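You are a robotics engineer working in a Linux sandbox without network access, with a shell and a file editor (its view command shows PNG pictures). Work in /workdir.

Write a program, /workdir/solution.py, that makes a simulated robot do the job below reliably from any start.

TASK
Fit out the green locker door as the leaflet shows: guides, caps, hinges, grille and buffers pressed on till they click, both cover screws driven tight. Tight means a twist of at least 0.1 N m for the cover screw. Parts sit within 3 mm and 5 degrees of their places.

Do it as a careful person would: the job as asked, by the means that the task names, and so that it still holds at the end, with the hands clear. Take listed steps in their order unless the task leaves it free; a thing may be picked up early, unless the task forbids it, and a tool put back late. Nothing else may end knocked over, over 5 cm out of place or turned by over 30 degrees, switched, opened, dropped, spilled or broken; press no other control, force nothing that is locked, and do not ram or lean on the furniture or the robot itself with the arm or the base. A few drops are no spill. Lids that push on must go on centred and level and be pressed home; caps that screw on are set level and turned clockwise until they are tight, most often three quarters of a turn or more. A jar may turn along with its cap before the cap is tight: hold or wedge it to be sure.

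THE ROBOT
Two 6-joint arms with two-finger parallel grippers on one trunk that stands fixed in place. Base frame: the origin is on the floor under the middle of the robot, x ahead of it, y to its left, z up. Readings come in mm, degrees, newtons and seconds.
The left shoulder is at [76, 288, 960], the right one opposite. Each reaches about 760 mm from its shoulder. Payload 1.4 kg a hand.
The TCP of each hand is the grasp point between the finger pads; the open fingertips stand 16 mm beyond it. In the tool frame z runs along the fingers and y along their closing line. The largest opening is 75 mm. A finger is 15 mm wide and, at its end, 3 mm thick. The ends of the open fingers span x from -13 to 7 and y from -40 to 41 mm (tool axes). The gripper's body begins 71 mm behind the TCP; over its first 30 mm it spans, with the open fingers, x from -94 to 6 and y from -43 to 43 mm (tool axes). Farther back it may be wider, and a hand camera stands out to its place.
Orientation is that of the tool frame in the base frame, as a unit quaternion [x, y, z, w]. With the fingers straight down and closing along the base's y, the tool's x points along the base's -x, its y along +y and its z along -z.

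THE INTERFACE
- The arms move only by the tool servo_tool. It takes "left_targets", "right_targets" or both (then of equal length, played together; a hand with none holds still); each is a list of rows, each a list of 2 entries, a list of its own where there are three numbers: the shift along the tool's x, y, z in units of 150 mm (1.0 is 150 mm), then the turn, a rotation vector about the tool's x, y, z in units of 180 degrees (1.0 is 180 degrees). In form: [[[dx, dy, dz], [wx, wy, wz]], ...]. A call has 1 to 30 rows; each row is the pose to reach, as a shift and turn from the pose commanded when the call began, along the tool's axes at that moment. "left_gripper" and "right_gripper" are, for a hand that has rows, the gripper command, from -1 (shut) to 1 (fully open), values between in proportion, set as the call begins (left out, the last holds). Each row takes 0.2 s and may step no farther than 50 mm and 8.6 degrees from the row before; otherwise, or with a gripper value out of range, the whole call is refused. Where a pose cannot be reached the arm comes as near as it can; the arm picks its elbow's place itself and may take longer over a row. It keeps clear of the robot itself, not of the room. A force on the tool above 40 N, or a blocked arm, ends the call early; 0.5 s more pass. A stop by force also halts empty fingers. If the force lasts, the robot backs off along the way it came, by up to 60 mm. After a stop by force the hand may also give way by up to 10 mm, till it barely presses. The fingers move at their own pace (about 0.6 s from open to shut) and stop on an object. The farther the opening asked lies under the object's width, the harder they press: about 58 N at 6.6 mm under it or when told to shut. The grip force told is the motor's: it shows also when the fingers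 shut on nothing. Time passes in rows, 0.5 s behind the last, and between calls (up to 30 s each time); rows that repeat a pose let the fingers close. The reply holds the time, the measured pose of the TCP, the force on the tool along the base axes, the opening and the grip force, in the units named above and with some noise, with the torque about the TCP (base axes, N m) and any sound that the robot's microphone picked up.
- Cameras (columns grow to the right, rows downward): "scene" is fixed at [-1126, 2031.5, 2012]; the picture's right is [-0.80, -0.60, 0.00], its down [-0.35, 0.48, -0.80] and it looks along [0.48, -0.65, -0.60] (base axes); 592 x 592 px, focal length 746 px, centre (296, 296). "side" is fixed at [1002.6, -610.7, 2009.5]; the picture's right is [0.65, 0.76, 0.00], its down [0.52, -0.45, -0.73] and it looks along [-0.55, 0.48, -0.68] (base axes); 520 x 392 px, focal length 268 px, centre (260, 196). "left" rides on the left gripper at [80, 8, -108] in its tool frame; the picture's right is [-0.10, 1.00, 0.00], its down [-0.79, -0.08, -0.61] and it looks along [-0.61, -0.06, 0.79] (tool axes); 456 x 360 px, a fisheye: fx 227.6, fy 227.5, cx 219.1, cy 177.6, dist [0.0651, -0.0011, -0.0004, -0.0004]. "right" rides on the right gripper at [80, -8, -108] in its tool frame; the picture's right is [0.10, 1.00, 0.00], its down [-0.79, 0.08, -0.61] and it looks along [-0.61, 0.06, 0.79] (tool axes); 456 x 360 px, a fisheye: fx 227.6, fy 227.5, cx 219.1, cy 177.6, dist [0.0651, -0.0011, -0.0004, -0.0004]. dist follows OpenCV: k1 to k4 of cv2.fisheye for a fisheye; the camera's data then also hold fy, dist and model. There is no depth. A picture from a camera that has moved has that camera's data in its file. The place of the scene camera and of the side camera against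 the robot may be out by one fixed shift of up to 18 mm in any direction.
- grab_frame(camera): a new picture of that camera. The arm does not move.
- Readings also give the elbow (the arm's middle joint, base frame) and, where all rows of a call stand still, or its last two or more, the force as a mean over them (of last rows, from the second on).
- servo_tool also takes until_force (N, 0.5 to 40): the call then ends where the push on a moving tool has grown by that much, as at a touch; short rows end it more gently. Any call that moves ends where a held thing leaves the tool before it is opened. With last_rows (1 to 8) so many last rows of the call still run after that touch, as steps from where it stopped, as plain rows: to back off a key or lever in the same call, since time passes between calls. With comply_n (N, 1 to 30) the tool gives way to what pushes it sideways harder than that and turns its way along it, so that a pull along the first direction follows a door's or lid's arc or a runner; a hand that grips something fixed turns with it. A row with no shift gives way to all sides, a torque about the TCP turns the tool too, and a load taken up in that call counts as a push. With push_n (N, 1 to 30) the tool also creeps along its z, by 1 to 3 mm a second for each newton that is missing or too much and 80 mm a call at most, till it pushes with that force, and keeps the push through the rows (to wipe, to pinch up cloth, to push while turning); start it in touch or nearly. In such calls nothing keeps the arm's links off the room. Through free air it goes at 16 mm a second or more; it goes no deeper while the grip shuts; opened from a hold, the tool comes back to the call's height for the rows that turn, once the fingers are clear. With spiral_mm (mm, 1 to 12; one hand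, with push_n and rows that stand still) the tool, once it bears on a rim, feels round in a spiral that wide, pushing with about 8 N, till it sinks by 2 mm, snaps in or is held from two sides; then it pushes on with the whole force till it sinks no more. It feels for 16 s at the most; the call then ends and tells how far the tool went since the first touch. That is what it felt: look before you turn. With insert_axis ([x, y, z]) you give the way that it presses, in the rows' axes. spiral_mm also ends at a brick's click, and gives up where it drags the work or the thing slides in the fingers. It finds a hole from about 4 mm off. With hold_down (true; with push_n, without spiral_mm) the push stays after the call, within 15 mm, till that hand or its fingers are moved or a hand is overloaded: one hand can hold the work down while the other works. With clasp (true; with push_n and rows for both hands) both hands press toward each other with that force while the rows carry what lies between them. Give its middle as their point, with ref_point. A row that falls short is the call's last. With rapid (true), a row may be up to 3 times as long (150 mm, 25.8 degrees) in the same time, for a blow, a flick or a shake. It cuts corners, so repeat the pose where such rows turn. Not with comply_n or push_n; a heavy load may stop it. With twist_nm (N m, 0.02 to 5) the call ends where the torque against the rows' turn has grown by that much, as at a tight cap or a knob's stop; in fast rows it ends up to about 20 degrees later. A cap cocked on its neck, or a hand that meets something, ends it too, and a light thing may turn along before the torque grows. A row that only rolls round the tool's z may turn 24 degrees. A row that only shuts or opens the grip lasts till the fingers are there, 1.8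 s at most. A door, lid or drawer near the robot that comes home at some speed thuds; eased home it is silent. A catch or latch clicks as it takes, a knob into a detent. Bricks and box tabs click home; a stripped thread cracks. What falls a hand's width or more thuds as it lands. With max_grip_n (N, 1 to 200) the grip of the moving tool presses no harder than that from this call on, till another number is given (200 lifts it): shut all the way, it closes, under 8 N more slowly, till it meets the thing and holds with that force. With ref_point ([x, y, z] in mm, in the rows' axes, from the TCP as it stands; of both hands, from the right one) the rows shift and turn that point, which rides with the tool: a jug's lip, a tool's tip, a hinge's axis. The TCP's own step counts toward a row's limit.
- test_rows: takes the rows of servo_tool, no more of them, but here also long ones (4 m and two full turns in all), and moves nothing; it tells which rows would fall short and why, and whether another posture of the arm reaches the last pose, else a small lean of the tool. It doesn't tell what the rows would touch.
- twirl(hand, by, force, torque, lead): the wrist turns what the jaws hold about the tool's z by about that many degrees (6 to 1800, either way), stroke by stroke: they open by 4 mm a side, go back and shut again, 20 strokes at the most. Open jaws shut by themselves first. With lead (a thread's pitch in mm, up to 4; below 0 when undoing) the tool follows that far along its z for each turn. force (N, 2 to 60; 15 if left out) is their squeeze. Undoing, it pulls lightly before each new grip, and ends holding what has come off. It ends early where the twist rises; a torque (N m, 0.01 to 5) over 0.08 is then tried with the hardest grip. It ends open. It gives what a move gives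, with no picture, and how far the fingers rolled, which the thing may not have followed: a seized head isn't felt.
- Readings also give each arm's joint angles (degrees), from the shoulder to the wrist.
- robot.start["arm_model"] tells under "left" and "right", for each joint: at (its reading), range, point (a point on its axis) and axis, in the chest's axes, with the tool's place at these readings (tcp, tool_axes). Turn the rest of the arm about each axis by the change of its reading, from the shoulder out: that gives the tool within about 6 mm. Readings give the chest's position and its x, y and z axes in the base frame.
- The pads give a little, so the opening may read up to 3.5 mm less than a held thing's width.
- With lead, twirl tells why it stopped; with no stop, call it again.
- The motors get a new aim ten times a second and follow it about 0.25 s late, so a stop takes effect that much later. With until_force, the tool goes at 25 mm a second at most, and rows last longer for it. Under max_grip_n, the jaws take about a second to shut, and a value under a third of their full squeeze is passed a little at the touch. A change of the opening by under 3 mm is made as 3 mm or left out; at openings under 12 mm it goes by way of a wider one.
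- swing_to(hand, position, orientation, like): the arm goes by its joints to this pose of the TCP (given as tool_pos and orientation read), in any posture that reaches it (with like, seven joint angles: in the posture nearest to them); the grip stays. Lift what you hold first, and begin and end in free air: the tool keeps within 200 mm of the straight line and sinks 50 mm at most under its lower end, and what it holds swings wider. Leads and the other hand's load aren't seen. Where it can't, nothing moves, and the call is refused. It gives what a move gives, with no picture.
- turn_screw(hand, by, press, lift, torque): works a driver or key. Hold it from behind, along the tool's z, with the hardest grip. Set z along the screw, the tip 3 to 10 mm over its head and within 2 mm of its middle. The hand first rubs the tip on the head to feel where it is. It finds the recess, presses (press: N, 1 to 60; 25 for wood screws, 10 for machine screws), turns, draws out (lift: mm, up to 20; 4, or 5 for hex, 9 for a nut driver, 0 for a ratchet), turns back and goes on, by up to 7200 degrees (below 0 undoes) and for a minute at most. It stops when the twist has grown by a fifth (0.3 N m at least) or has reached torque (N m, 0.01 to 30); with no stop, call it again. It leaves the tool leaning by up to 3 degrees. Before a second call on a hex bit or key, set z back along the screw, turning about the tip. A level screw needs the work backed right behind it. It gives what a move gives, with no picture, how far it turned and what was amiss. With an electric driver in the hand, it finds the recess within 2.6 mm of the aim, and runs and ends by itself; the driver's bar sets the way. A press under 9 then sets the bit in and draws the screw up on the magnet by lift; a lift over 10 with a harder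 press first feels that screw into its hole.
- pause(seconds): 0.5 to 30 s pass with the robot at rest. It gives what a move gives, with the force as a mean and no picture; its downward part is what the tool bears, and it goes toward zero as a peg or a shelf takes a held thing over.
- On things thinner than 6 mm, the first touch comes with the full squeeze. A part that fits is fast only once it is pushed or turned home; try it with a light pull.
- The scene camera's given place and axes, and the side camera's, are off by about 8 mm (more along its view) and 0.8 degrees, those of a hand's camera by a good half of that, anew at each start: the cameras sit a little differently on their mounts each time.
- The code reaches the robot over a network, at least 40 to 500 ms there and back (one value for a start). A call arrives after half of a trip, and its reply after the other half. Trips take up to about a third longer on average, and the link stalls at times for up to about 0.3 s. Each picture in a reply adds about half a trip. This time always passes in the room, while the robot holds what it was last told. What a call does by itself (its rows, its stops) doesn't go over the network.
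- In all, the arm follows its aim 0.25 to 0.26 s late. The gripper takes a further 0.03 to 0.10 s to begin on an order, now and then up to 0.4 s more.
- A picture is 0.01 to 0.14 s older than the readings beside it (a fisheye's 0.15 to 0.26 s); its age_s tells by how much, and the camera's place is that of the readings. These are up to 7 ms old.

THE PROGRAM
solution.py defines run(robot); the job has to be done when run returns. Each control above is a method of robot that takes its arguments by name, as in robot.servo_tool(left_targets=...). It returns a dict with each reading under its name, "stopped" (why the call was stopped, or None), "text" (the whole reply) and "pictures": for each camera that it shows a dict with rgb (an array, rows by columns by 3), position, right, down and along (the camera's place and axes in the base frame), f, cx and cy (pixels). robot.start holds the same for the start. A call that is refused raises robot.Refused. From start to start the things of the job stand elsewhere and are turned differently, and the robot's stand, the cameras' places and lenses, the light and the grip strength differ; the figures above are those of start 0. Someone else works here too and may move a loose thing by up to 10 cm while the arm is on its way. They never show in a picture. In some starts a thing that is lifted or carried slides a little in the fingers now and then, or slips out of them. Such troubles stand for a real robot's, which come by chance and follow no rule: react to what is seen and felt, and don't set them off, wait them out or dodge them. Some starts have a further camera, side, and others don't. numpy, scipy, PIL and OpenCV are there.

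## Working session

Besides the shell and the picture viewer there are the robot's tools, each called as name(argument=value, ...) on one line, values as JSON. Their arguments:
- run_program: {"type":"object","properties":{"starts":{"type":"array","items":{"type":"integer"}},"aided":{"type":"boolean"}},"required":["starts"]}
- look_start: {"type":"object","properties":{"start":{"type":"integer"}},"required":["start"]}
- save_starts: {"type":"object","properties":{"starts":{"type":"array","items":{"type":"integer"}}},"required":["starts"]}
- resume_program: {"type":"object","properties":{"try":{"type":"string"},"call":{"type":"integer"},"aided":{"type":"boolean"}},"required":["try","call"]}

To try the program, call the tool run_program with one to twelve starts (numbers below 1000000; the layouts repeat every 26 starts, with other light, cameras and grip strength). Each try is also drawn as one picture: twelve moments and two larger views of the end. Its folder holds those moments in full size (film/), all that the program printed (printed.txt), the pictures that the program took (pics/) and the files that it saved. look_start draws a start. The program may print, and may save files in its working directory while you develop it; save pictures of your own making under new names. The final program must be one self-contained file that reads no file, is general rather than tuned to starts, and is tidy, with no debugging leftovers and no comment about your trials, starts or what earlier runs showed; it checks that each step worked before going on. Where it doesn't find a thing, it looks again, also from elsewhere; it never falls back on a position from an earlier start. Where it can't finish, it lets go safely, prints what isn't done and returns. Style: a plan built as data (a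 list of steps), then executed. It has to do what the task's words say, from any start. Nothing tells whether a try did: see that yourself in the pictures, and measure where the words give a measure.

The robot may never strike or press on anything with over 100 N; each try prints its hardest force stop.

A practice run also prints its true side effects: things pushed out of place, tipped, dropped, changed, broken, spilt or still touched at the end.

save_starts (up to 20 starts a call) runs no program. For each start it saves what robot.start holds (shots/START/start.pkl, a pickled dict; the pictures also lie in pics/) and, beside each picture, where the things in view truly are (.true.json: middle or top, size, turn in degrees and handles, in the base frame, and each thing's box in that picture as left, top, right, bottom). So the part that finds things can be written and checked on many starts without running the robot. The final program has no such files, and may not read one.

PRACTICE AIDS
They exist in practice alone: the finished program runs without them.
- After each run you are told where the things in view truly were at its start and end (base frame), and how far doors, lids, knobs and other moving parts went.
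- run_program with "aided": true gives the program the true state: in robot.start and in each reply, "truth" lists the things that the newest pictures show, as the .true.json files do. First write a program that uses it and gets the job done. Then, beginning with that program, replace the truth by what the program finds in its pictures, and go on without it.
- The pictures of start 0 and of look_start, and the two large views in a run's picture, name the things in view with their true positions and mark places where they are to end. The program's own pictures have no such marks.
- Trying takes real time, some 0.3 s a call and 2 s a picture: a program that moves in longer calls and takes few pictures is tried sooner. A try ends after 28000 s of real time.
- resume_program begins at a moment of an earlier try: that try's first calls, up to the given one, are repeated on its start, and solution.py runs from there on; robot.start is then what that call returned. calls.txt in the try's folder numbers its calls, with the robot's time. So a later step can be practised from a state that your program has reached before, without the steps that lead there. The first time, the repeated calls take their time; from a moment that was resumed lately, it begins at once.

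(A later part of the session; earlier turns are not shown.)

View /workdir/v/a.png

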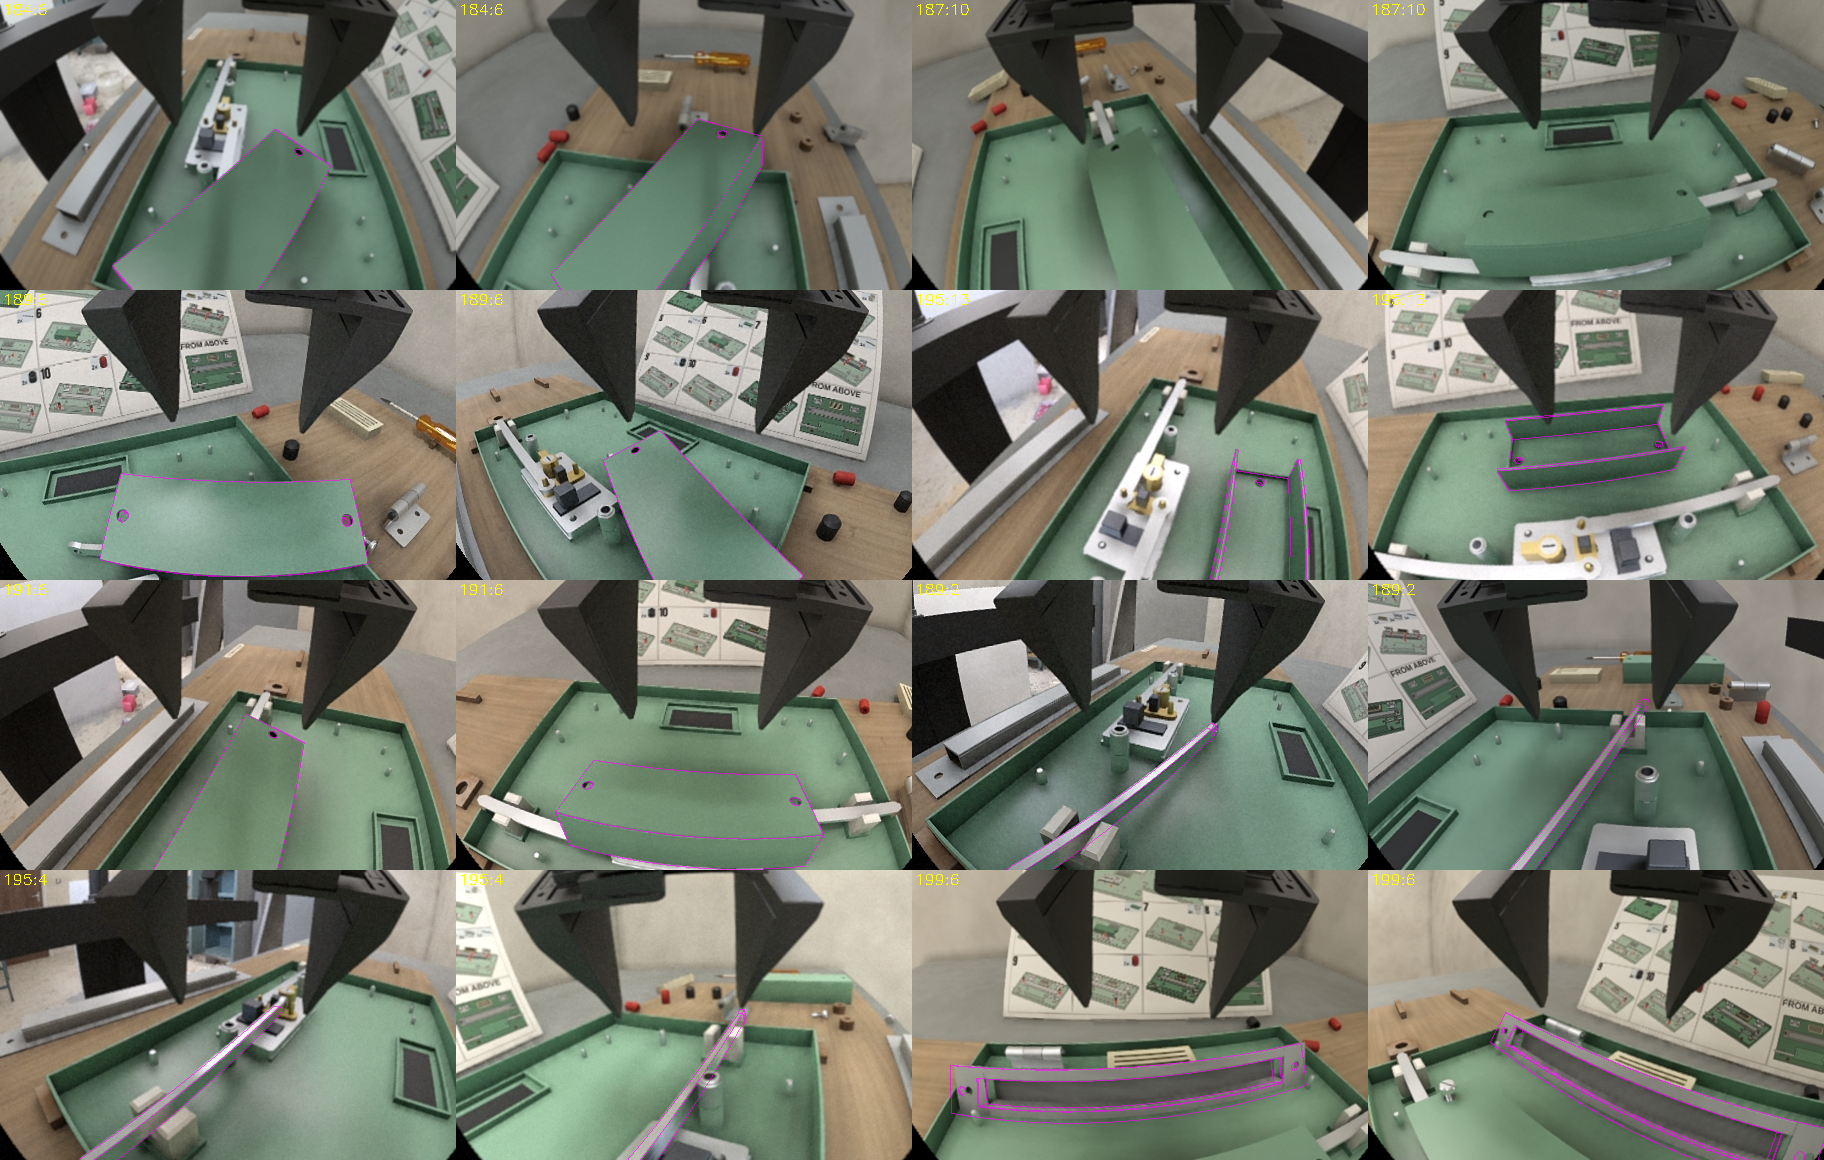

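```bash
cd /workdir; wc -l src/*.py; ls dev; ls | head -80
```

```text
   261 src/10_geometry.py
   116 src/20_models.py
   100 src/25_kinds.py
   229 src/30_vision.py
    76 src/40_kinematics.py
   257 src/50_arm.py
   160 src/60_bench.py
   451 src/64_finding.py
   341 src/66_routes.py
   235 src/70_survey.py
   203 src/74_handling.py
   378 src/76_fitting.py
    74 src/80_plan.py
     3 src/99_debug.py
  2884 total
__pycache__
a_creep.py
a_creep2.py
a_creep3.py
a_creep4.py
b1.py
ba0.pkl
ba0.py
base0.py
build.py
c1.py
cam.py
d1.py
dbg.py
e1.py
e2.py
e3.py
e4.py
e5.py
ed.py
exp.py
f1.py
f2.py
f3.py
f4.py
f5.py
ff.py
fit_hand.py
fit_hand2.py
fp.py
fq.py
g1.py
g10.py
g2.py
g3.py
g4.py
g5.py
g6.py
g7.py
g8.py
g9.py
h.py
h2.py
hand0.pkl
j1.py
j2.py
kin.py
l1.pkl
l1.py
l2.py
l3.py
l4.py
l5.py
l6.py
last.sh
lib.py
m.py
mem1.py
mem2.py
mont.py
o1.py
o2.py
o3.py
o4.py
o5.py
o6.py
o7.py
p2.py
p3.py
p4.py
pl.py
plot.py
ps.py
q1.py
q2.py
r6.py
raw.py
refine.py
rs.py
s1.py
s2.py
s3.py
s4.py
s5.py
s6.py
s7.py
scene6.pkl
sf.py
shape.json
shape.py
sv.py
t.sh
t_creep.py
trace.txt
wrap.py
wrap_drop.py
x1.py
dev
pics
runs
shots
solution.py
src
src_042
start0
v
```

```bash
cd /workdir; cat src/64_finding.py
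```

```text
# ---------------------------------------------------------------- finding parts

LANDMARKS = [(DOOR, np.eye(4)), (BOARD, np.eye(4))]
FURNITURE = LANDMARKS + [(TABLE_TOP, np.eye(4))]
WORKTOP = (-330, -640), (330, 640)
# A tone is the log of red over green, of blue over green and of brightness.
# Each paint has a mean tone, a spread, and a rate at which it gets warmer in the shade.
PAINTS = {name: np.array(numbers, np.float32) for name, numbers in {
    "wood": (0.15, -0.19, -0.08, 0.03, 0.04, 0.25, 0.05), "brown": (0.19, -0.19, -0.4, 0.055, 0.06, 0.45, 0.05),
    "green": (-0.23, -0.145, -0.05, 0.04, 0.04, 0.4, 0.08), "table": (0.0, 0.0, 0.0, 0.022, 0.028, 0.27, 0.02),
    "pin": (-0.21, -0.11, -0.1, 0.08, 0.06, 0.35, 0.05), "paper": (0.03, -0.05, 0.3, 0.035, 0.045, 0.4, 0.05),
    "steel": (-0.005, 0.025, 0.28, 0.025, 0.035, 0.38, 0.06), "white": (0.025, -0.015, 0.35, 0.02, 0.03, 0.4, 0.12),
    "brass": (0.1, -0.52, -0.1, 0.09, 0.1, 0.42, 0.36), "cream": (0.055, -0.16, 0.22, 0.025, 0.04, 0.42, 0.2),
    "slate": (0.025, 0.02, -0.75, 0.055, 0.07, 0.36, 0.1), "rubber": (0.05, -0.02, -1.2, 0.065, 0.085, 0.38, 0.1),
    "red": (0.98, -0.1, -0.75, 0.12, 0.07, 0.42, 0.1), "amber": (0.5, -0.72, -0.55, 0.09, 0.2, 0.25, 0.3),
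    "black": (0.07, -0.12, -0.7, 0.08, 0.14, 0.5, 0.05), "shade": (0.06, -0.08, -0.55, 0.08, 0.1, 0.55, 0.05),
    "print": (-0.02, -0.05, 0.0, 0.09, 0.07, 0.45, 0.0), "hand": (0.03, -0.04, -1.0, 0.06, 0.07, 0.35, 0.0),
    "void": (0.0, 0.0, 0.0, 0.1, 0.1, 0.6, 0.0)}.items()}
SURE, ANYTHING, SLACK, ROUGH = 2.0, 1.5, 0.9, 0.05
LIKE_THE_DOOR = {"green": 1.2, "steel": 0.35}
LOGS = np.log(np.arange(256, dtype=np.float32) + 12)


class Ground(Relief):
    """What loose parts can lie on: the furniture and the parts that are fitted."""

    def __init__(self, fitted=()):
        super().__init__(FURNITURE + list(fitted), *WORKTOP, TABLE - 1)
        self.plateaus = copy.copy(self)
        self.plateaus.heights = cv2.morphologyEx(np.maximum(self.heights, TABLE), cv2.MORPH_OPEN, np.ones((25, 25)))

    def level(self, spots):
        """The height around these spots, but for pins, rims and walls."""
        return self.plateaus.at(spots)

    def laid(self, kind, pose, spot):
        """The pose shifted so that the part lies with its centre over the spot."""
        pose = shifted(pose, (spot - carry(pose, kind.centre)) * (1, 1, 0))
        return shifted(pose, -Z * self.clearance(carry(pose, kind.filling)))

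    def rested(self, kind, pose):
        """The pose to which a part would sink and tip."""
        leans = np.mgrid[-4:5, -4:5, 0:1].reshape(3, -1).T
        centre = carry(pose, kind.centre)
        for step, rounds in ((0.9, 6), (0.2, 1)):
            turns = Rotation.from_rotvec(leans * step, degrees=True).as_matrix()
            for _ in range(rounds):
                sinks = self.clearance((carry(pose, kind.filling) - centre) @ turns.swapaxes(1, 2) + centre)
                lean = leans[np.argmax(sinks - 1e-4 * np.abs(leans).sum(1))]
                pose = nudged(pose, np.r_[0, 0, 0, lean * step], centre)
                if np.abs(lean).max() < 4:
                    break
        return self.laid(kind, pose, centre)


GROUND = Ground()


def likelihood(tones, paint):
    """The log of how likely these tones are for a paint."""
    red, blue, light = np.moveaxis(tones - paint[..., :3], -1, 0)
    red_spread, blue_spread, light_spread, warming = np.moveaxis(paint[..., 3:], -1, 0)
    grain = np.clip(1 - 0.9 * light, 0.85, 2.2)
    hue = ((red + 0.4 * warming * light) / red_spread) ** 2 + ((blue - warming * light) / blue_spread) ** 2
    return (-3.5 * np.log1p((hue / grain ** 2 + (light / light_spread) ** 2) / 4)
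            - np.log(red_spread * blue_spread * light_spread * grain))


def widened(mask, size):
    return cv2.dilate(mask.astype(np.uint8), np.ones((size, size))) > 0


class Evidence:
    """What a view says about things that lie there besides the known bodies."""

    def __init__(self, view, bodies, ground=GROUND):
        self.view, self.bodies, self.ground = view, list(bodies), ground
        logs = cv2.LUT(view.rgb, LOGS)
        self.tones = np.dstack([logs[..., 0] - logs[..., 1], logs[..., 2] - logs[..., 1], logs.mean(-1)])
        self.known, self.heights, self.trust = np.zeros((3, *view.blind.shape), np.float32)
        drawing = view.draw(self.bodies, None, 1, 1)
        paints = np.array(drawing.paints)
        tops = [drawing.inner((paints == name)[drawing.label]) & ~view.blind for name in ("wood", "green", "table")]
        tinted = np.concatenate([self.tones[top] - PAINTS[name][:3] for top, name in zip(tops, ("wood", "green"))])
        if len(tinted) > 2000:
            view.arm.cast = np.median(tinted, 0)
        self.tones -= view.arm.cast
        self.expect(drawing, np.ones(view.blind.shape, bool))
        for top, name, level, tight in zip(tops, ("wood", "green", "table"), (0, FLOOR, TABLE),
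                                           ((0.03, 0.035, 0.08), (0.03, 0.03, 0.08), (0.02, 0.025, 0.045))):
            flat = top & (np.abs(self.heights - level) < 0.1) & (self.trust == 1)
            bare = self.open_ground(flat) if name == "table" else flat
            lighter = (self.tones - self.smooth(bare, PAINTS[name][:3], PAINTS[name][3:6]))[flat]
            shaded = np.maximum(self.known[flat] - np.where(lighter[:, 2] > 0, 2.5, 1), ANYTHING)
            self.known[flat] = np.maximum(likelihood(lighter, np.r_[0, 0, 0, tight, 0]), shaded)

    def expect(self, drawing, mask):
        """Take what a drawing shows at these pixels as known."""
        area, label = drawing.area, drawing.inner(drawing.label)
        names, paint = np.unique(drawing.paints, return_inverse=True)
        known, square = np.full(label.shape, ANYTHING, np.float32), np.ones((3, 3))
        for index in np.unique(paint[label]):
            mine = widened(paint[label] == index, 3)
            known[mine] = np.maximum(known[mine], likelihood(self.tones[area][mine], PAINTS[names[index]]))
        edges = cv2.morphologyEx(drawing.group[label].astype(np.float32), cv2.MORPH_GRADIENT, square) > 0
        trust = np.where(edges, 0.5, 1) * ~self.view.blind[area] * (label > 0) * np.where(names == "print", 0.3, 1)[paint[label]]
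        heights = self.view.camera[2, 3] + drawing.inner(np.tensordot(self.view.camera[2, :3], drawing.rays, 1) / drawing.nearness)
        for old, new in ((self.known, known), (self.trust, trust), (self.heights, heights)):
            old[area][mask] = new[mask]

    def add(self, body):
        drawing = self.view.draw([body] + self.bodies, self.view.window(*body, 3), 1, 1)
        mine = widened(drawing.inner(drawing.owner[drawing.label] == 0), 3)
        self.expect(drawing, mine)
        self.trust[drawing.area][mine] *= 0.3
        self.bodies.append(body)

    def open_ground(self, flat):
        """The wide stretches of a flat top that no sharp edge fences off."""
        slope = np.hypot(*np.gradient(cv2.GaussianBlur(self.tones[..., 2], (0, 0), 1.2)))
        calm = cv2.erode((flat & (slope < 0.02)).astype(np.uint8), np.ones((3, 3)))
        _, patch, sizes, _ = cv2.connectedComponentsWithStats(calm, connectivity=4)
        return (calm > 0) & (sizes[patch, cv2.CC_STAT_AREA] > 0.3 * sizes[1:, cv2.CC_STAT_AREA].max(initial=0))

    def smooth(self, flat, mean, spread):
        """The tone of a flat top around each pixel, with its soft shadows but without what lies on it."""
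        tones, flat = self.tones[1::4, 1::4], flat[1::4, 1::4]
        local = np.broadcast_to(mean, tones.shape)
        for width, share in ((10, 1), (5, 0.6), (2.5, 0.4), (1.5, 0.25)):
            weight = flat * np.exp(-0.5 * (((tones - local) / (spread * (1, 1, share))) ** 2).sum(-1))
            sums = cv2.GaussianBlur(np.dstack([(tones - local) * weight[..., None], weight]).astype(np.float32), (0, 0), width)
            local = local + sums[..., :3] / (sums[..., 3:] + 0.03)
        return cv2.resize(local, self.tones.shape[1::-1])

    def odds(self, paint, top):
        """For each pixel, the odds that this paint shows there on something no higher than the top."""
        odds = np.clip(likelihood(self.tones, PAINTS[paint]) - self.known, -SURE, SURE) * self.trust
        odds[(odds < 0) & (self.heights > top + 8)] *= 0.3
        return odds

    def traces(self, paint):
        """For each pixel, the sharp edge there that no known body explains, at twice its angle, and how the colour speaks for a paint."""
        down, across = np.gradient(cv2.GaussianBlur(self.tones[..., 2], (0, 0), 1.1) - cv2.GaussianBlur(self.tones[..., 2], (0, 0), 3))
        edge = (down - 1j * across) ** 2 / (down ** 2 + across ** 2 + 0.008 ** 2) * ~widened(self.trust < 1, 3)
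        unlike = np.clip(likelihood(self.tones, PAINTS[paint]) - ANYTHING, -SURE, 0) * self.trust
        return np.dstack([edge.real, edge.imag, unlike + np.maximum(self.odds(paint, np.inf), 0)]).astype(np.float32)

    def colours(self, body, paint):
        """How much better the colours are explained with this body, the pixels that it takes, and how dark its holes are."""
        drawing = self.view.draw([body] + self.bodies, self.view.window(*body, 5), 1, 1)
        label = drawing.inner(drawing.label)
        mine = drawing.owner[label] == 0
        tones, trust, known = (values[drawing.area] for values in (self.tones, self.trust, self.known))
        inside = np.tanh((likelihood(tones[mine], np.array([PAINTS[name] for name in drawing.paints])[label[mine]]) - known[mine]) / (2 * SURE))
        ring = widened(mine, 9) & ~widened(mine, 3)
        around = np.tanh((likelihood(tones[ring], PAINTS[paint]) - known[ring]) / (2 * SURE))
        pits = mine & (np.array(drawing.paints) == "black")[label] & (trust > 0)
        rims = mine & widened(pits, 5) & ~pits
        depth = np.tanh((tones[rims, 2].mean() - tones[pits, 2].mean() - 0.17) / 0.15) if rims.any() else 0
        return inside @ trust[mine] - np.maximum(around - 0.2, 0) @ trust[ring], trust[mine].sum(), depth * min(pits.sum(), 40) ** 0.5

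    def edges(self, body):
        """How much better the edges are explained with this body, and the tiles that its edges cross."""
        window = self.view.window(*body, 2)
        drawing, empty = self.view.draw([body] + self.bodies, window), self.view.draw(self.bodies, window)
        crossed = drawing.by_tile(sum(drawing.inner(border) for border in drawing.borders([0])))
        chosen = np.nonzero((crossed > 0) & (drawing.by_tile(self.view.blind[drawing.area]) < 0.5))
        if not len(chosen[0]):
            return 0.0, 0
        image = cv2.LUT(self.view.rgb, 60 * LOGS)
        return (empty.misfit(image, chosen) - drawing.misfit(image, chosen)).sum(), len(chosen[0])


def paint_plans(evidence, paints, grid):
    """For each paint, how well the views agree on it just above each cell of the ground."""
    best = -np.inf
    for height in (4, 14):
        level, total = np.dstack([grid[..., :2], evidence[0].ground.level(grid) + height]), 0
        for each in evidence:
            total += each.view.plan(np.dstack([~each.view.blind * np.float32(1)] + [each.odds(paint, height) for paint in paints]), level)
        best = np.maximum(best, total[..., 1:] / (total[..., :1] + 4))
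    return dict(zip(paints, np.moveaxis(np.maximum(best, -0.2), -1, 0)))


def likely_spots(kind, plan, grid, count):
    """The peaks of a paint's plan, at the size of this kind of part."""
    plan, spots = cv2.GaussianBlur(plan, (0, 0), np.clip(kind.girth / 4, 2.5, 10) / (grid[1, 0, 0] - grid[0, 0, 0])), []
    while len(spots) < count and plan.max() > 0.02:
        spots.append(grid[np.unravel_index(plan.argmax(), plan.shape)])
        plan[np.linalg.norm(grid - spots[-1], axis=-1) < np.clip(kind.model.radius * 0.9, 18, 45)] = 0
    return spots


def best_views(evidence, points, count):
    """The views that show the points largest, from different sides if they can."""
    middle, chosen = points.mean(0), []
    worth = {each: each.view.sees(points).mean() / np.linalg.norm(each.view.camera[:3, 3] - middle) ** 2 for each in evidence}
    while len(chosen) < count and max(worth.values(), default=0) > 0:
        chosen.append(max(worth, key=worth.get))
        for each in worth:
            apart = angle_between(each.view.camera[:3, 3] - middle, chosen[-1].view.camera[:3, 3] - middle)
            worth[each] *= (each is not chosen[-1]) * min(1, 0.4 + apart / 40)
    return chosen


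def outlines(kind, evidence, poses, spot, reach):
    """For each pose, the shift within reach at which the part's outline best covers its paint, and how well."""
    cell, level = kind.cell, evidence[0].ground.level(spot)
    half, slide = int((kind.model.radius * 1.15 + 25) / cell), int(reach / cell)
    grid = level_grid(spot - (half + slide) * cell, spot + (half + slide + 0.5) * cell, cell, level)
    plans = np.dstack([each.view.plan(each.odds(kind.paint, level), grid) for each in evidence])
    plans = np.maximum(plans, plans / 2).astype(np.float32)
    worth = np.array([SURE * each.view.plan(each.trust, grid[half:, half:][:2 * slide + 2, :2 * slide + 2]).mean() + 0.1 for each in evidence])
    eyes = np.array([each.view.camera[:3, 3] for each in evidence], np.float32)[:, None]
    found = []
    for pose in poses:
        points = carry(pose, kind.filling).astype(np.float32)
        cast = eyes[..., :2] + (points[:, :2] - eyes[..., :2]) * (eyes[..., 2:] - level) / np.maximum(eyes[..., 2:] - points[:, 2:], 20)
        cells = np.clip((cast - spot[:2]) / cell + half + 0.5, 0, 2 * half).astype(int)
        low, high = cells.min((0, 1)), cells.max((0, 1)) + 1
        outline = np.zeros((*(high - low), len(eyes)), np.float32)
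        outline[cells[..., 0] - low[0], cells[..., 1] - low[1], np.arange(len(eyes))[:, None]] = 1
        scores = cv2.matchTemplate(plans[low[0]:high[0] + 2 * slide, low[1]:high[1] + 2 * slide], outline, cv2.TM_CCORR)
        shift = (np.array(np.unravel_index(scores.argmax(), scores.shape)) - slide) * cell
        found.append((scores.max(), shifted(pose, (*shift, 0)), scores.max() / (outline.sum((0, 1)) @ worth)))
    return sorted(found, key=first, reverse=True)


def rough_poses(kind, evidence, spot, count):
    """The most promising poses of a part near a spot."""
    radius, ground = kind.model.radius, evidence[0].ground
    step, rests = np.degrees(2.6 * kind.cell / radius), kind.rests[:1 if radius > 70 else None]
    poses = [ground.laid(kind, pose, spot) for rest, _ in rests for pose in kind.headings(rest, step * 1.5)]
    found = outlines(kind, evidence, poses, spot, max(14, radius * 0.9))
    log("      rough", kind.name, spot, "%.2f" % found[0][2])  #DBG
    if found[0][2] < ROUGH:
        return []
    spot = carry(found[0][1], kind.centre) * (1, 1, 0)
    poses = [pose for rest, _ in kind.rests for pose in kind.headings(rest, step)]
    if radius > 40:
        axis = np.argmax(kind.model.high - kind.model.low)
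        poses = [pose for pose in poses if any(abs(pose[:3, axis] @ other[:3, axis]) > np.cos(np.radians(2 * step)) for _, other, _ in found[:6])]
    around = np.array([X, Y, -X, -Y])
    heights = ground.level(spot + around * radius * 0.8)
    slope = (heights > heights.min() + 4) @ around
    if slope.any() and kind.tumbles:
        leans = (20, 40) if radius < 30 else (np.degrees(6 / radius), np.degrees(13 / radius))
        poses += [frame(turn=np.cross(unit(slope), Z) * lean) @ pose for lean in leans for pose in poses]
    chosen = []
    for _, pose, _ in outlines(kind, evidence, [ground.laid(kind, pose, spot) for pose in poses], spot, 10):
        if len(chosen) < count and all(np.linalg.norm(kind.apart(pose, other)[3:]) > 35 for other in chosen):
            chosen.append(pose)
    return chosen


def tumbled_poses(kind, evidence, spot, count):
    """Poses around a spot, however tilted, in which the long edges of a part lie best on edges in the views."""
    random, traces = np.random.default_rng(0), [each.traces(kind.paint) for each in evidence]
    edges = np.concatenate([solid.edges for solid in kind.model.solids]) - kind.centre
    lengths = np.linalg.norm(edges[:, 1] - edges[:, 0], axis=1)
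    edges, lengths = (values[lengths > kind.model.radius / 4] for values in (edges, lengths))
    inside = random.choice(kind.filling, 24) - kind.centre
    points = np.r_[inside, np.linspace(edges[:, 0], edges[:, 1], 7).reshape(-1, 3)].astype(np.float32)

    def scores(poses, fields):
        total = 0
        for each, field in zip(evidence, fields):
            pixels = each.view.lens.project(carry((inverse(each.view.camera) @ poses).astype(np.float32), points)).astype(np.float32)
            lines = pixels[:, len(inside):].reshape(len(poses), 7, -1, 2)
            ways = np.diff(lines, axis=1) @ (1, 1j)
            middles = (lines[:, 1:] + lines[:, :-1]).reshape(len(poses), -1, 2) / 2
            seen = (cv2.remap(field, middles, None, cv2.INTER_LINEAR) @ (1, 1j, 0)).reshape(ways.shape)
            total += (seen * np.exp(-2j * np.angle(ways))).real.mean(1) @ lengths / lengths.sum()
            total += 0.1 * cv2.remap(field, pixels[:, :len(inside)], None, cv2.INTER_LINEAR)[..., 2].mean(1)
        return total

    def shaken(poses, shifts, turns):
        poses = poses.copy()
        poses[:, :3, :3] = Rotation.from_rotvec(random.normal(0, turns, (len(poses), 3)), degrees=True).as_matrix() @ poses[:, :3, :3]
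        poses[:, :3, 3] += random.normal(0, shifts, (len(poses), 3))
        return poses

    rests = [pose @ frame(kind.centre) for rest, steadiness in kind.rests if steadiness > 10 for pose in kind.headings(rest, 3)]
    poses = []
    for blur in (6, 4, 2.5, 1.5):
        fields = [cv2.GaussianBlur(each, (0, 0), blur) * np.float32([blur / 2, blur / 2, 1]) for each in traces]
        for _ in range(30 * (blur == 6)):
            some = shaken(frame(spot) @ random.choice(rests, 2000), (50, 50, 0), (7, 7, 2))
            some[:, 2, 3] -= evidence[0].ground.clearance(carry(some, points)) + random.uniform(-4, 8, len(some))
            poses += list(some[np.argsort(-scores(some, fields))[:5]])
        poses = np.array(poses)
        for size in blur * np.array([1.5, 1, 1, 0.6, 0.6, 0.4]):
            some = shaken(np.repeat(poses, 16, 0), 0.8 * size, size * 50 / kind.model.radius)
            some[:, :3, :3] = some[:, :3, :3] @ Rotation.from_rotvec(np.outer(random.normal(0, size, len(some)), Y), degrees=True).as_matrix()
            some[::16] = poses
            worth = scores(some, fields).reshape(-1, 16)
            poses = some[16 * np.arange(len(poses)) + worth.argmax(1)][np.argsort(-worth.max(1))]
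        poses = poses[:len(poses) * 2 // 3]
    chosen = []
    for pose in poses @ frame(-kind.centre):
        if len(chosen) < count and not any(within(kind.apart(pose, other), 8, 10) for other in chosen):
            chosen.append(pose)
    return chosen


def judged(kind, pose, evidence):
    """The part at this pose, with how much of the views it explains and how well."""
    colours, pixels, holes = np.sum([each.colours((kind.model, pose), kind.paint) for each in evidence], 0)
    edges, tiles = np.sum([each.edges((kind.model, pose)) for each in evidence], 0)
    sharpness = edges / (tiles + 2)
    on_door = (np.abs(carry(pose, kind.centre)) < DOOR.high + 10)[:2].all()
    merit = min(2 * colours / (pixels + 20) + SLACK + on_door * LIKE_THE_DOOR.get(kind.paint, 0), sharpness)
    part = Part(kind, pose, colours / 30 + edges + holes, merit, sharpness)
    part.info = "%d/%.2f/%.2f" % (part.score, 2 * colours / (pixels + 20), edges / (tiles + 2))  #DBG
    return part


def refined(kind, pose, evidence, scales, level=False, freedom=1.0):
    """The part near this pose that fits the views; a level one only slides and turns about the upright."""
    turn = min(12, 300 / kind.model.radius)
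    prior = np.array([6, 6, 4, turn, turn, turn]) * freedom * ((1, 1, 0.1 / freedom, 0.01, 0.01, 1) if level else 1)
    others = {each.view: each.bodies for each in evidence}
    part = judged(kind, fit_body(kind.model, pose, list(others), others.get, prior, scales), evidence)
    part.level = level
    return part


def settled(part, evidence):
    """The part in the nearest pose in which it would lie still, if the views allow that."""
    other = part
    for _ in range(2):
        other = refined(part.kind, evidence[0].ground.rested(part.kind, other.pose), evidence, (1,), True)
    return other if other.score > 0.87 * part.score else part


def ranked(parts):
    return sorted(parts, key=lambda part: -part.score)


def find_near(kind, evidence, spot):
    """The best account of a part of this kind near the spot, or None."""
    radius = kind.model.radius
    around = np.array([X, Y, -X, -Y, 0 * Z]) * min(radius, 80) * 0.6
    evidence = best_views(evidence, spot + around + evidence[0].ground.level(spot) * Z, 4)
    return best_account(kind, evidence, rough_poses(kind, evidence, spot, 6 if radius < 45 else 3)) if evidence else None


def find_fallen(lost, evidence):
    """The best account of a part where it was lost, or, for a big one, however it lies around there. Or None."""
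    kind, evidence = lost.kind, best_views(evidence, lost.centre + np.array([X, Y, -X, -Y]) * lost.kind.model.radius / 2, 5)
    if not evidence:
        return None
    stayed = refined(kind, lost.pose, evidence, (4, 2, 2, 1, 1))
    return best_account(kind, evidence, [stayed.pose] + tumbled_poses(kind, evidence, lost.centre, 6)) if kind.big else stayed


def best_account(kind, evidence, poses):
    """The part that fits the views best near one of these poses or their twins, or None."""
    parts = ranked(refined(kind, pose, evidence, (2, 2, 1)) for pose in poses)
    if not parts or parts[0].merit < 0.3:
        return None
    parts = ranked(refined(kind, part.pose, evidence, (2, 1, 1)) for part in parts[:2])
    still = settled(parts[0], evidence)
    best = ranked([parts[0], still])[0]
    parts = ranked([best] + [refined(kind, pose, evidence, (2, 1, 1)) for pose in kind.twins(best.pose)])
    parts.insert(0, still if parts[0] is best else settled(parts[0], evidence))
    log("   ", kind.name, parts[0].centre.round(), parts[0].level, *["%s t%d" % (p.info, angle_between(p.pose[:3, 2], Z)) for p in parts])  #DBG
    return parts[0]


def overlap(a, b):
    """The share of the smaller of two parts that lies within the other."""
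    small, large = sorted((a, b), key=lambda part: part.kind.model.radius)
    return np.mean(large.kind.model.distance(carry(inverse(large.pose) @ small.pose, small.kind.filling[::5])) < 1)


def find_leaflet(evidence):
    """The leaflet: roughly from what hides the table, then from its white margin."""
    kind, grid = KINDS["leaflet"], level_grid((BOARD.high[0] + 24, -600), (330, 600), 6, TABLE)
    plan = sum(each.view.plan(np.clip(7.5 - each.known, -SURE, SURE) * each.trust, grid) for each in evidence)
    plan /= sum(each.view.plan(each.trust, grid) for each in evidence) + 1
    pose = best_rectangle(plan, grid, (0, -215), (120, 215), range(-20, 21, 2))[1]
    views = [each.view for each in best_views(evidence, carry(pose, kind.filling[::50]), 6)]
    slope = unit((145, 0, 261))
    edge = np.array([4 * Z + y * Y for y in range(-200, 201, 25)] + [4 * Z + up * slope + side * 210 * Y for side in BOTH for up in range(10, 130, 15)])
    inward = np.where(edge[:, 2:] > 4, -np.sign(edge[:, 1:2]) * Y, slope)
    for reach, cell, inset in ((10, 8, 7), (4, 2.5, 4)):
        steps = np.mgrid[-reach:reach + 1, -reach:reach + 1, -5:6].reshape(3, -1).T * (cell, cell, cell / 7)
        poses = np.array([nudged(pose, np.r_[x, y, 0, 0, 0, turn]) for x, y, turn in steps])
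        contrast = 0
        for view in views:
            light = np.where(view.blind, np.nan, np.log(view.rgb.sum(-1) + 30))
            inside, outside = (map_coordinates(light, view.project(carry(poses, edge + side * inset * inward)).T[::-1], order=0, cval=np.nan) for side in BOTH)
            contrast += np.nansum(np.clip(inside - outside, -0.2, 0.2), 0)
        pose = poses[contrast.argmax()]
    return Part(kind, pose)


def find_parts(evidence, names, closer, low=WORKTOP[0], high=WORKTOP[1], plain=0.9):
    """Yields as many of the named parts as the views show, the plainest first. Each one becomes known to the evidence.

    closer(spot) gives more evidence on a doubtful find."""
    found, tried, names, grid = [], [], list(names), level_grid(low, high, 3, 0)
    ground = evidence[0].ground
    taken = Relief(evidence[0].bodies, *WORKTOP, TABLE - 1)

    def account(kind, spot):
        for other, place, part in tried:
            if other is kind and np.linalg.norm(place - spot) < 8:
                return part
        tried.append([kind, spot, find_near(kind, evidence, spot)])
        return tried[-1][2]

    def believed(part):
        rivals = [account(kind, part.centre * (1, 1, 0)) for kind in map(KINDS.get, sorted(set(names)))
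                  if kind.bulk > part.kind.bulk and likelihood(PAINTS[part.kind.paint][:3], PAINTS[kind.paint]) > 3]
        part = ranked([part] + [rival for rival in rivals if rival and rival.merit > 0.9 and overlap(rival, part) > 0.3])[0]
        if part.merit > 1.25 or not part.kind.tumbles:
            return part
        more = closer(part.centre)
        evidence.extend(more)
        better = find_near(part.kind, evidence, part.centre * (1, 1, 0)) if more else part
        for entry in tried:
            entry[2] = better if entry[2] is part else entry[2]
        return better if better and better.plainness > plain else None

    for count, least in ((2, 1.4), (5, 1.25), (6, 0.9), (10, 0.5), (25, 0.5)):
        plans = paint_plans(evidence, sorted({KINDS[name].paint for name in names}), grid) if names else {}
        for kind in sorted((KINDS[name] for name in names), key=lambda kind: -kind.bulk):
            if kind.name not in names or (count < 6 and kind.model.radius < 13 and len(set(names)) > 1):
                continue
            free = (ground.at(grid) >= TABLE) & ~widened(taken.at(grid) > ground.at(grid), 3)
            offers = []
            for spot in likely_spots(kind, plans[kind.paint] * free, grid, count):
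                part = account(kind, spot)
                if part and part.merit > least and all(overlap(part, other) < 0.15 for other in found):
                    offers.append(part)
                    if part.merit > 1.4:
                        break
            part = next(filter(None, map(believed, sorted(offers, key=lambda part: -part.merit)[:3])), None)
            if part:
                found.append(part)
                names.remove(part.kind.name)
                tried = [each for each in tried if np.linalg.norm((each[1] - part.centre)[:2]) > part.kind.model.radius + 20]
                log("found", part.kind.name, part.centre.round(), part.info, part.level)  #DBG
                taken.add(*part.body)
                for each in evidence:
                    each.add(part.body)
                yield part
```

```bash
cd /workdir; cat src/70_survey.py
```

```text
# ---------------------------------------------------------------- the bench

# Poses of the left hand, mirrored for the right: place, heading, lean, opening.
# The first views are given in the robot's frame, the others in the kit's.
FIRST_VIEWS = [((440, 130, 970), -20, 30, 75), ((430, -20, 950), -60, 28, 45), ((500, 30, 940), -30, 38, 75),
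               ((520, 250, 980), -10, 35, 75), ((350, -100, 990), -55, 25, 75)]
DOOR_VIEWS = [((-130, 0, 110), -85, 15, 30), ((-70, 120, 100), 25, 20, 50),
              ((-120, 130, 90), -40, -10, 10), ((-10, 90, 80), -80, 35, 75), ((60, 70, 90), -15, 35, 75)]
BOARD_VIEWS = [((60, 250, 110), 0, 30, 75), ((50, 420, 110), 5, 30, 75), ((-30, 400, 130), 0, 8, 75),
               ((-30, 250, 130), -5, 8, 75), ((-170, 90, 130), -15, 0, 75), ((-175, 250, 130), -5, 0, 75),
               ((-175, 400, 130), 0, 0, 75)]
IN_SIGHT = np.array([(5, 0, 45), (45, 0, 40), (5, 0, 90), (60, 0, 80), (10, 0, 150), (90, 0, 130), (10, 0, 230)])
DETOURS = [np.array([0, -lift, lift * tuck, 0, 0, 0]) for lift in range(0, 44, 4) for tuck in (0, 0.5)]


@dataclass
class Load:
    """A part in a hand: its pose in the tool's frame, the doubt about that, and the width between the pads."""
    part: Part
    pose: np.ndarray
    doubt: np.ndarray
    width: float
    hold: int | None = None


class Bench:
    """Both arms, what they have seen of the kit, and how they get about over it."""

    def __init__(self, robot):
        self.robot = robot
        self.arms = [Arm(robot, hand) for hand in HANDS]
        self.parts, self.ground, self.berth = [], GROUND, 0

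    def bodies(self, *without):
        """The parts that lie or sit somewhere."""
        without += tuple(arm.load.part for arm in self.arms if arm.load)
        return [part.body for part in self.parts if part not in without]

    def headroom(self, arm, room, tools, *gaps):
        """How far a hand and its load could sink from these poses, less the berth for a thing that is not yet found."""
        points = [finger_points(np.r_[TIP_POINTS, SHANK_POINTS], *gaps), BODY_POINTS]
        if arm.load:
            points.append(carry(arm.load.pose, arm.load.part.kind.skin))
        return room.loose.clearance(carry(tools, np.concatenate(points))) - self.berth

    def overhead(self, arm, room, pose, *gaps):
        """The pose raised till the hand is well clear, as far as the arm reaches."""
        poses = np.array([shifted(pose, rise * Z) for rise in range(0, 84, 4)])
        wanted = np.ceil((14 - self.headroom(arm, room, pose, *gaps)) / 4)
        return poses[int(np.clip(wanted, 0, max(0, np.cumprod(arm.reach(poses)[1] > 0.3).sum() - 1)))]

    def cross(self, arm, room, joints, opening=None, **options):
        """Rise, and swing to these joint readings on a way that clears the room."""
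        gaps = arm.gap, arm.gap if opening is None else opening
        above = self.overhead(arm, room, arm.pose, *gaps)
        if above[2, 3] > arm.pose[2, 3] + 1:
            arm.glide(above, 70, still=0)
        best = []
        for detour in DETOURS:
            stops = np.clip([arm.joints + detour, joints + detour], JOINT_LOW, JOINT_HIGH)
            way = np.concatenate([np.linspace(arm.joints, stops[0], 4), np.linspace(*stops, 24), np.linspace(stops[1], joints, 4)])
            tools = np.array([arm.predict(each, 0)[0] for each in way])
            spare = self.headroom(arm, room, tools, *gaps)
            needed = np.min([spare[k] - 4 + 0.2 * np.linalg.norm(tools[:, :3, 3] - tools[k, :3, 3], axis=1) for k in (0, -1)], 0)
            best.append((min(0, (spare - np.minimum(needed, 30)).min()), stops if detour.any() else []))
            if best[-1][0] == 0:
                break
        log("   way", len(best), "%.0f" % max(best, key=first)[0])  #DBG
        arm.swing(*max(best, key=first)[1], joints, opening=opening, **options)

    def park(self, arm):
        if not arm.parked:
            self.cross(arm, Room(self.bodies()), solve(arm.hand, frame((200, SIDE[arm.hand] * 450, 980), leaning(0, -5)))[0])
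            arm.parked = True

    def travel(self, arm, pose, opening=None):
        """Bring a hand down to a pose and to rest there, with the other one out of its way."""
        self.park(self.arms[arm is self.arms[0]])
        room, step = Room(self.bodies()), offset(pose, arm.pose)
        if np.linalg.norm(step[:2]) > 8 or np.linalg.norm(step[3:]) > 5:
            above = self.overhead(arm, room, pose, arm.gap, arm.gap if opening is None else opening)
            if above[2, 3] < pose[2, 3] + 1:
                return self.cross(arm, room, arm.joints_for(pose), opening, still=3)
            self.cross(arm, room, arm.joints_for(above), opening)
        arm.glide(pose, opening=opening, still=3)

    def snap(self, arm):
        reply = self.robot.grab_frame(camera=arm.hand)
        return View(arm, reply["pictures"][arm.hand])

    def locate(self, view, scales=(4, 4, 2, 2, 1, 1)):
        """Find where the hand truly is from its newest view, and let the arm learn from it."""
        arm, guess = view.arm, view.pose
        held = [(arm.load.part.kind.model, guess @ arm.load.pose)] if arm.load else []
        information, agreement = fit_view(view, LANDMARKS, self.bodies() + held, arm.uncertainty() * 1.5, scales)
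        arm.learn(view.pose, information)
        log("   look", offset(view.pose, guess), "ok %.2f" % agreement)  #DBG
        return view

    def look(self, arm):
        return self.locate(self.snap(arm))

    def evidence(self, view, *without):
        return Evidence(view, FURNITURE + self.bodies(*without), self.ground)

    def viewpoint(self, arm, place, heading, lean):
        """The nearest pose to this one, mirrored for a right hand, that the arm reaches with ease."""
        pose = frame(np.multiply(place, (1, SIDE[arm.hand], 1)), leaning(SIDE[arm.hand] * heading, lean))
        outward = unit(arm.outward(pose[:3, 3]))
        poses = [nudged(pose, np.r_[-outward * 3 * k, np.cross(outward, Z) * k]) for k in range(-6, 50)]
        margins = arm.reach(np.array(poses))[1]
        return poses[np.argmin(np.abs(np.arange(-6, 50)) + 100 * np.maximum(5 - margins, 0))]

    def find_door(self, arm):
        """Find the kit from above, and from there a first guess at the arm's errors."""
        side, views, kit = SIDE[arm.hand], [], None
        for place, heading, lean, opening in FIRST_VIEWS:
            if kit is None:
                arm.swing(solve(arm.hand, frame(np.multiply(place, (1, side, 1)), leaning(side * heading, lean)))[0],
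                          opening=opening, still=3)
                views.append(self.snap(arm))
                if len(views) >= 3:
                    fit_mount(arm, views)
                    kit = find_kit(views)
        if kit is None:
            raise Trouble("the door is not in sight")
        arm.base = inverse(kit)
        for view in views * 2:
            arm.forget(view.joints)
            arm.joints, arm.slack, arm.residue = view.joints, view.slack, np.zeros(6)
            view.pose = arm.pose
            self.locate(view, (8, 8, 8, 8, 4, 4, 4, 2, 2, 1, 1))
        return views

    def survey(self):
        """Let each arm learn its errors over the door and look over its side of the board, then find the parts."""
        self.parts, views = [], []
        for arm, other in (self.arms, self.arms[::-1]):
            self.park(other)
            mine = self.find_door(arm)
            for *pose, opening in DOOR_VIEWS + BOARD_VIEWS:
                arm.swing(arm.joints_for(self.viewpoint(arm, *pose)), opening=opening, still=3)
                mine.append(self.snap(arm))
                if len(mine) == 6:
                    fit_mount(arm, mine)
                self.locate(mine[-1], (8, 8, 4, 4, 4, 2, 2, 1, 1))
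            views += mine
        evidence = [self.evidence(view) for view in views]
        self.parts.append(find_leaflet(evidence))
        for each in evidence:
            each.add(self.parts[0].body)
        missing = ["screwdriver"] + [step.name for step in PLAN if step.action == "fit"]
        for part in self.find(evidence, missing):
            missing.remove(part.kind.name)
        for name in missing:
            with contextlib.suppress(Trouble):
                self.search(name)

    def find(self, evidence, names, *area, **options):
        """Add the named parts that the evidence shows to the known ones, with a close look at the doubtful ones."""
        looked, found = [], []

        def closer(spot):
            views = [each.view for each in evidence
                     if np.linalg.norm(each.view.camera[:3, 3] - spot) < 190 and each.view.sees(spot[None])[0]]
            known = len(views)
            if all(np.linalg.norm(spot - other) > 25 for other in looked):
                looked.append(spot)
                for _ in range(max(1, 2 - known)):
                    views += self.look_at(spot, views)
            return [self.evidence(view) for view in views[known:]]

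        for part in find_parts(evidence, names, closer, *area, **options):
            self.parts.append(part)
            found.append(part)
        return found

    def look_at(self, spot, earlier, nearest=0):
        """A view of a spot, as close and steep as can be, and from another side than the earlier views."""
        room, offers = Room(self.bodies()), []
        turns = np.array([frame(turn=leaning(heading, lean)) for heading in range(-150, 151, 15) for lean in range(-24, 50, 8)])
        tools = np.concatenate([frame(spot) @ turns @ frame(-point) for point in IN_SIGHT if point[2] >= nearest])
        for arm in self.arms:
            eyes = (tools @ arm.mount)[:, :3, 3] - spot
            worth = np.sqrt(np.maximum(unit(eyes)[:, 2], 0)) / np.linalg.norm(eyes, axis=1) * (1.0 if arm.parked else 1.2)
            for view in earlier:
                worth *= np.minimum(1, 0.3 + np.linalg.norm(eyes + spot - view.camera[:3, 3], axis=1) / 160)
            worth *= (reach_cost(arm, tools) < 0.5) & (self.headroom(arm, room, tools, WIDEST) > 20)
            offers.append((worth.max(), arm, tools[worth.argmax()]))
        worth, arm, tool = max(offers, key=first)
        if worth <= 0:
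            return []
        self.travel(arm, tool, WIDEST)
        return [self.look(arm)]

    def sweeps(self, spot):
        """Ever wider looks for a thing that was last at this spot, if anywhere: new views, the area that they cover,
        and how plainly the thing has to show."""
        if spot is not None:
            spot, views = np.r_[np.clip(spot[:2], *WORKTOP), FLOOR], []
            for _ in range(3):
                views += self.look_at(spot, views)
            yield views, spot[:2] - 130, spot[:2] + 130, 0.9
            yield [view for side in (X, Y, -X, -Y) for view in self.look_at(spot + 85 * side, [], 80)], spot[:2] - 190, spot[:2] + 190, 0.85
        for shift, turn, plain in (((20, -60, -15), 25, 0.8), ((-10, 50, -15), -25, 0.6)):
            views = []
            for arm in self.arms:
                for place, heading, lean, _ in DOOR_VIEWS[-2:] + BOARD_VIEWS:
                    self.travel(arm, self.viewpoint(arm, np.add(place, shift), heading + turn, lean), WIDEST)
                    views.append(self.look(arm))
            yield views, *WORKTOP, plain

    def search(self, name, lost=None):
        """Find a loose part anew, first around the place where it was lost."""
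        self.parts, evidence = [part for part in self.parts if part is not lost], []
        self.ground = Ground(part.body for part in self.parts if part.fitted)
        self.berth = max(0, 0.8 * KINDS[name].girth + 0.2 * KINDS[name].model.radius - 10)
        try:
            for views, low, high, plain in self.sweeps(lost and lost.centre):
                evidence = evidence[-12:] + [self.evidence(view) for view in views]
                keep(self, name, lost, [each.view for each in evidence], low, high, plain)  #DBG
                found = evidence and self.find(evidence, [name], low, high, plain=plain)
                watching = lost and not found and best_views(evidence, lost.centre[None], 4)
                if watching:
                    stayed = refined(lost.kind, lost.pose, watching, (4, 2, 2, 1, 1))
                    found = [stayed] if stayed.plainness > plain - 0.15 else []
                    self.parts += found
                if found:
                    found[0].seen_close = True
                    return found[0]
        finally:
            self.berth = 0
        raise Trouble(f"a {name} is nowhere to be seen")
```

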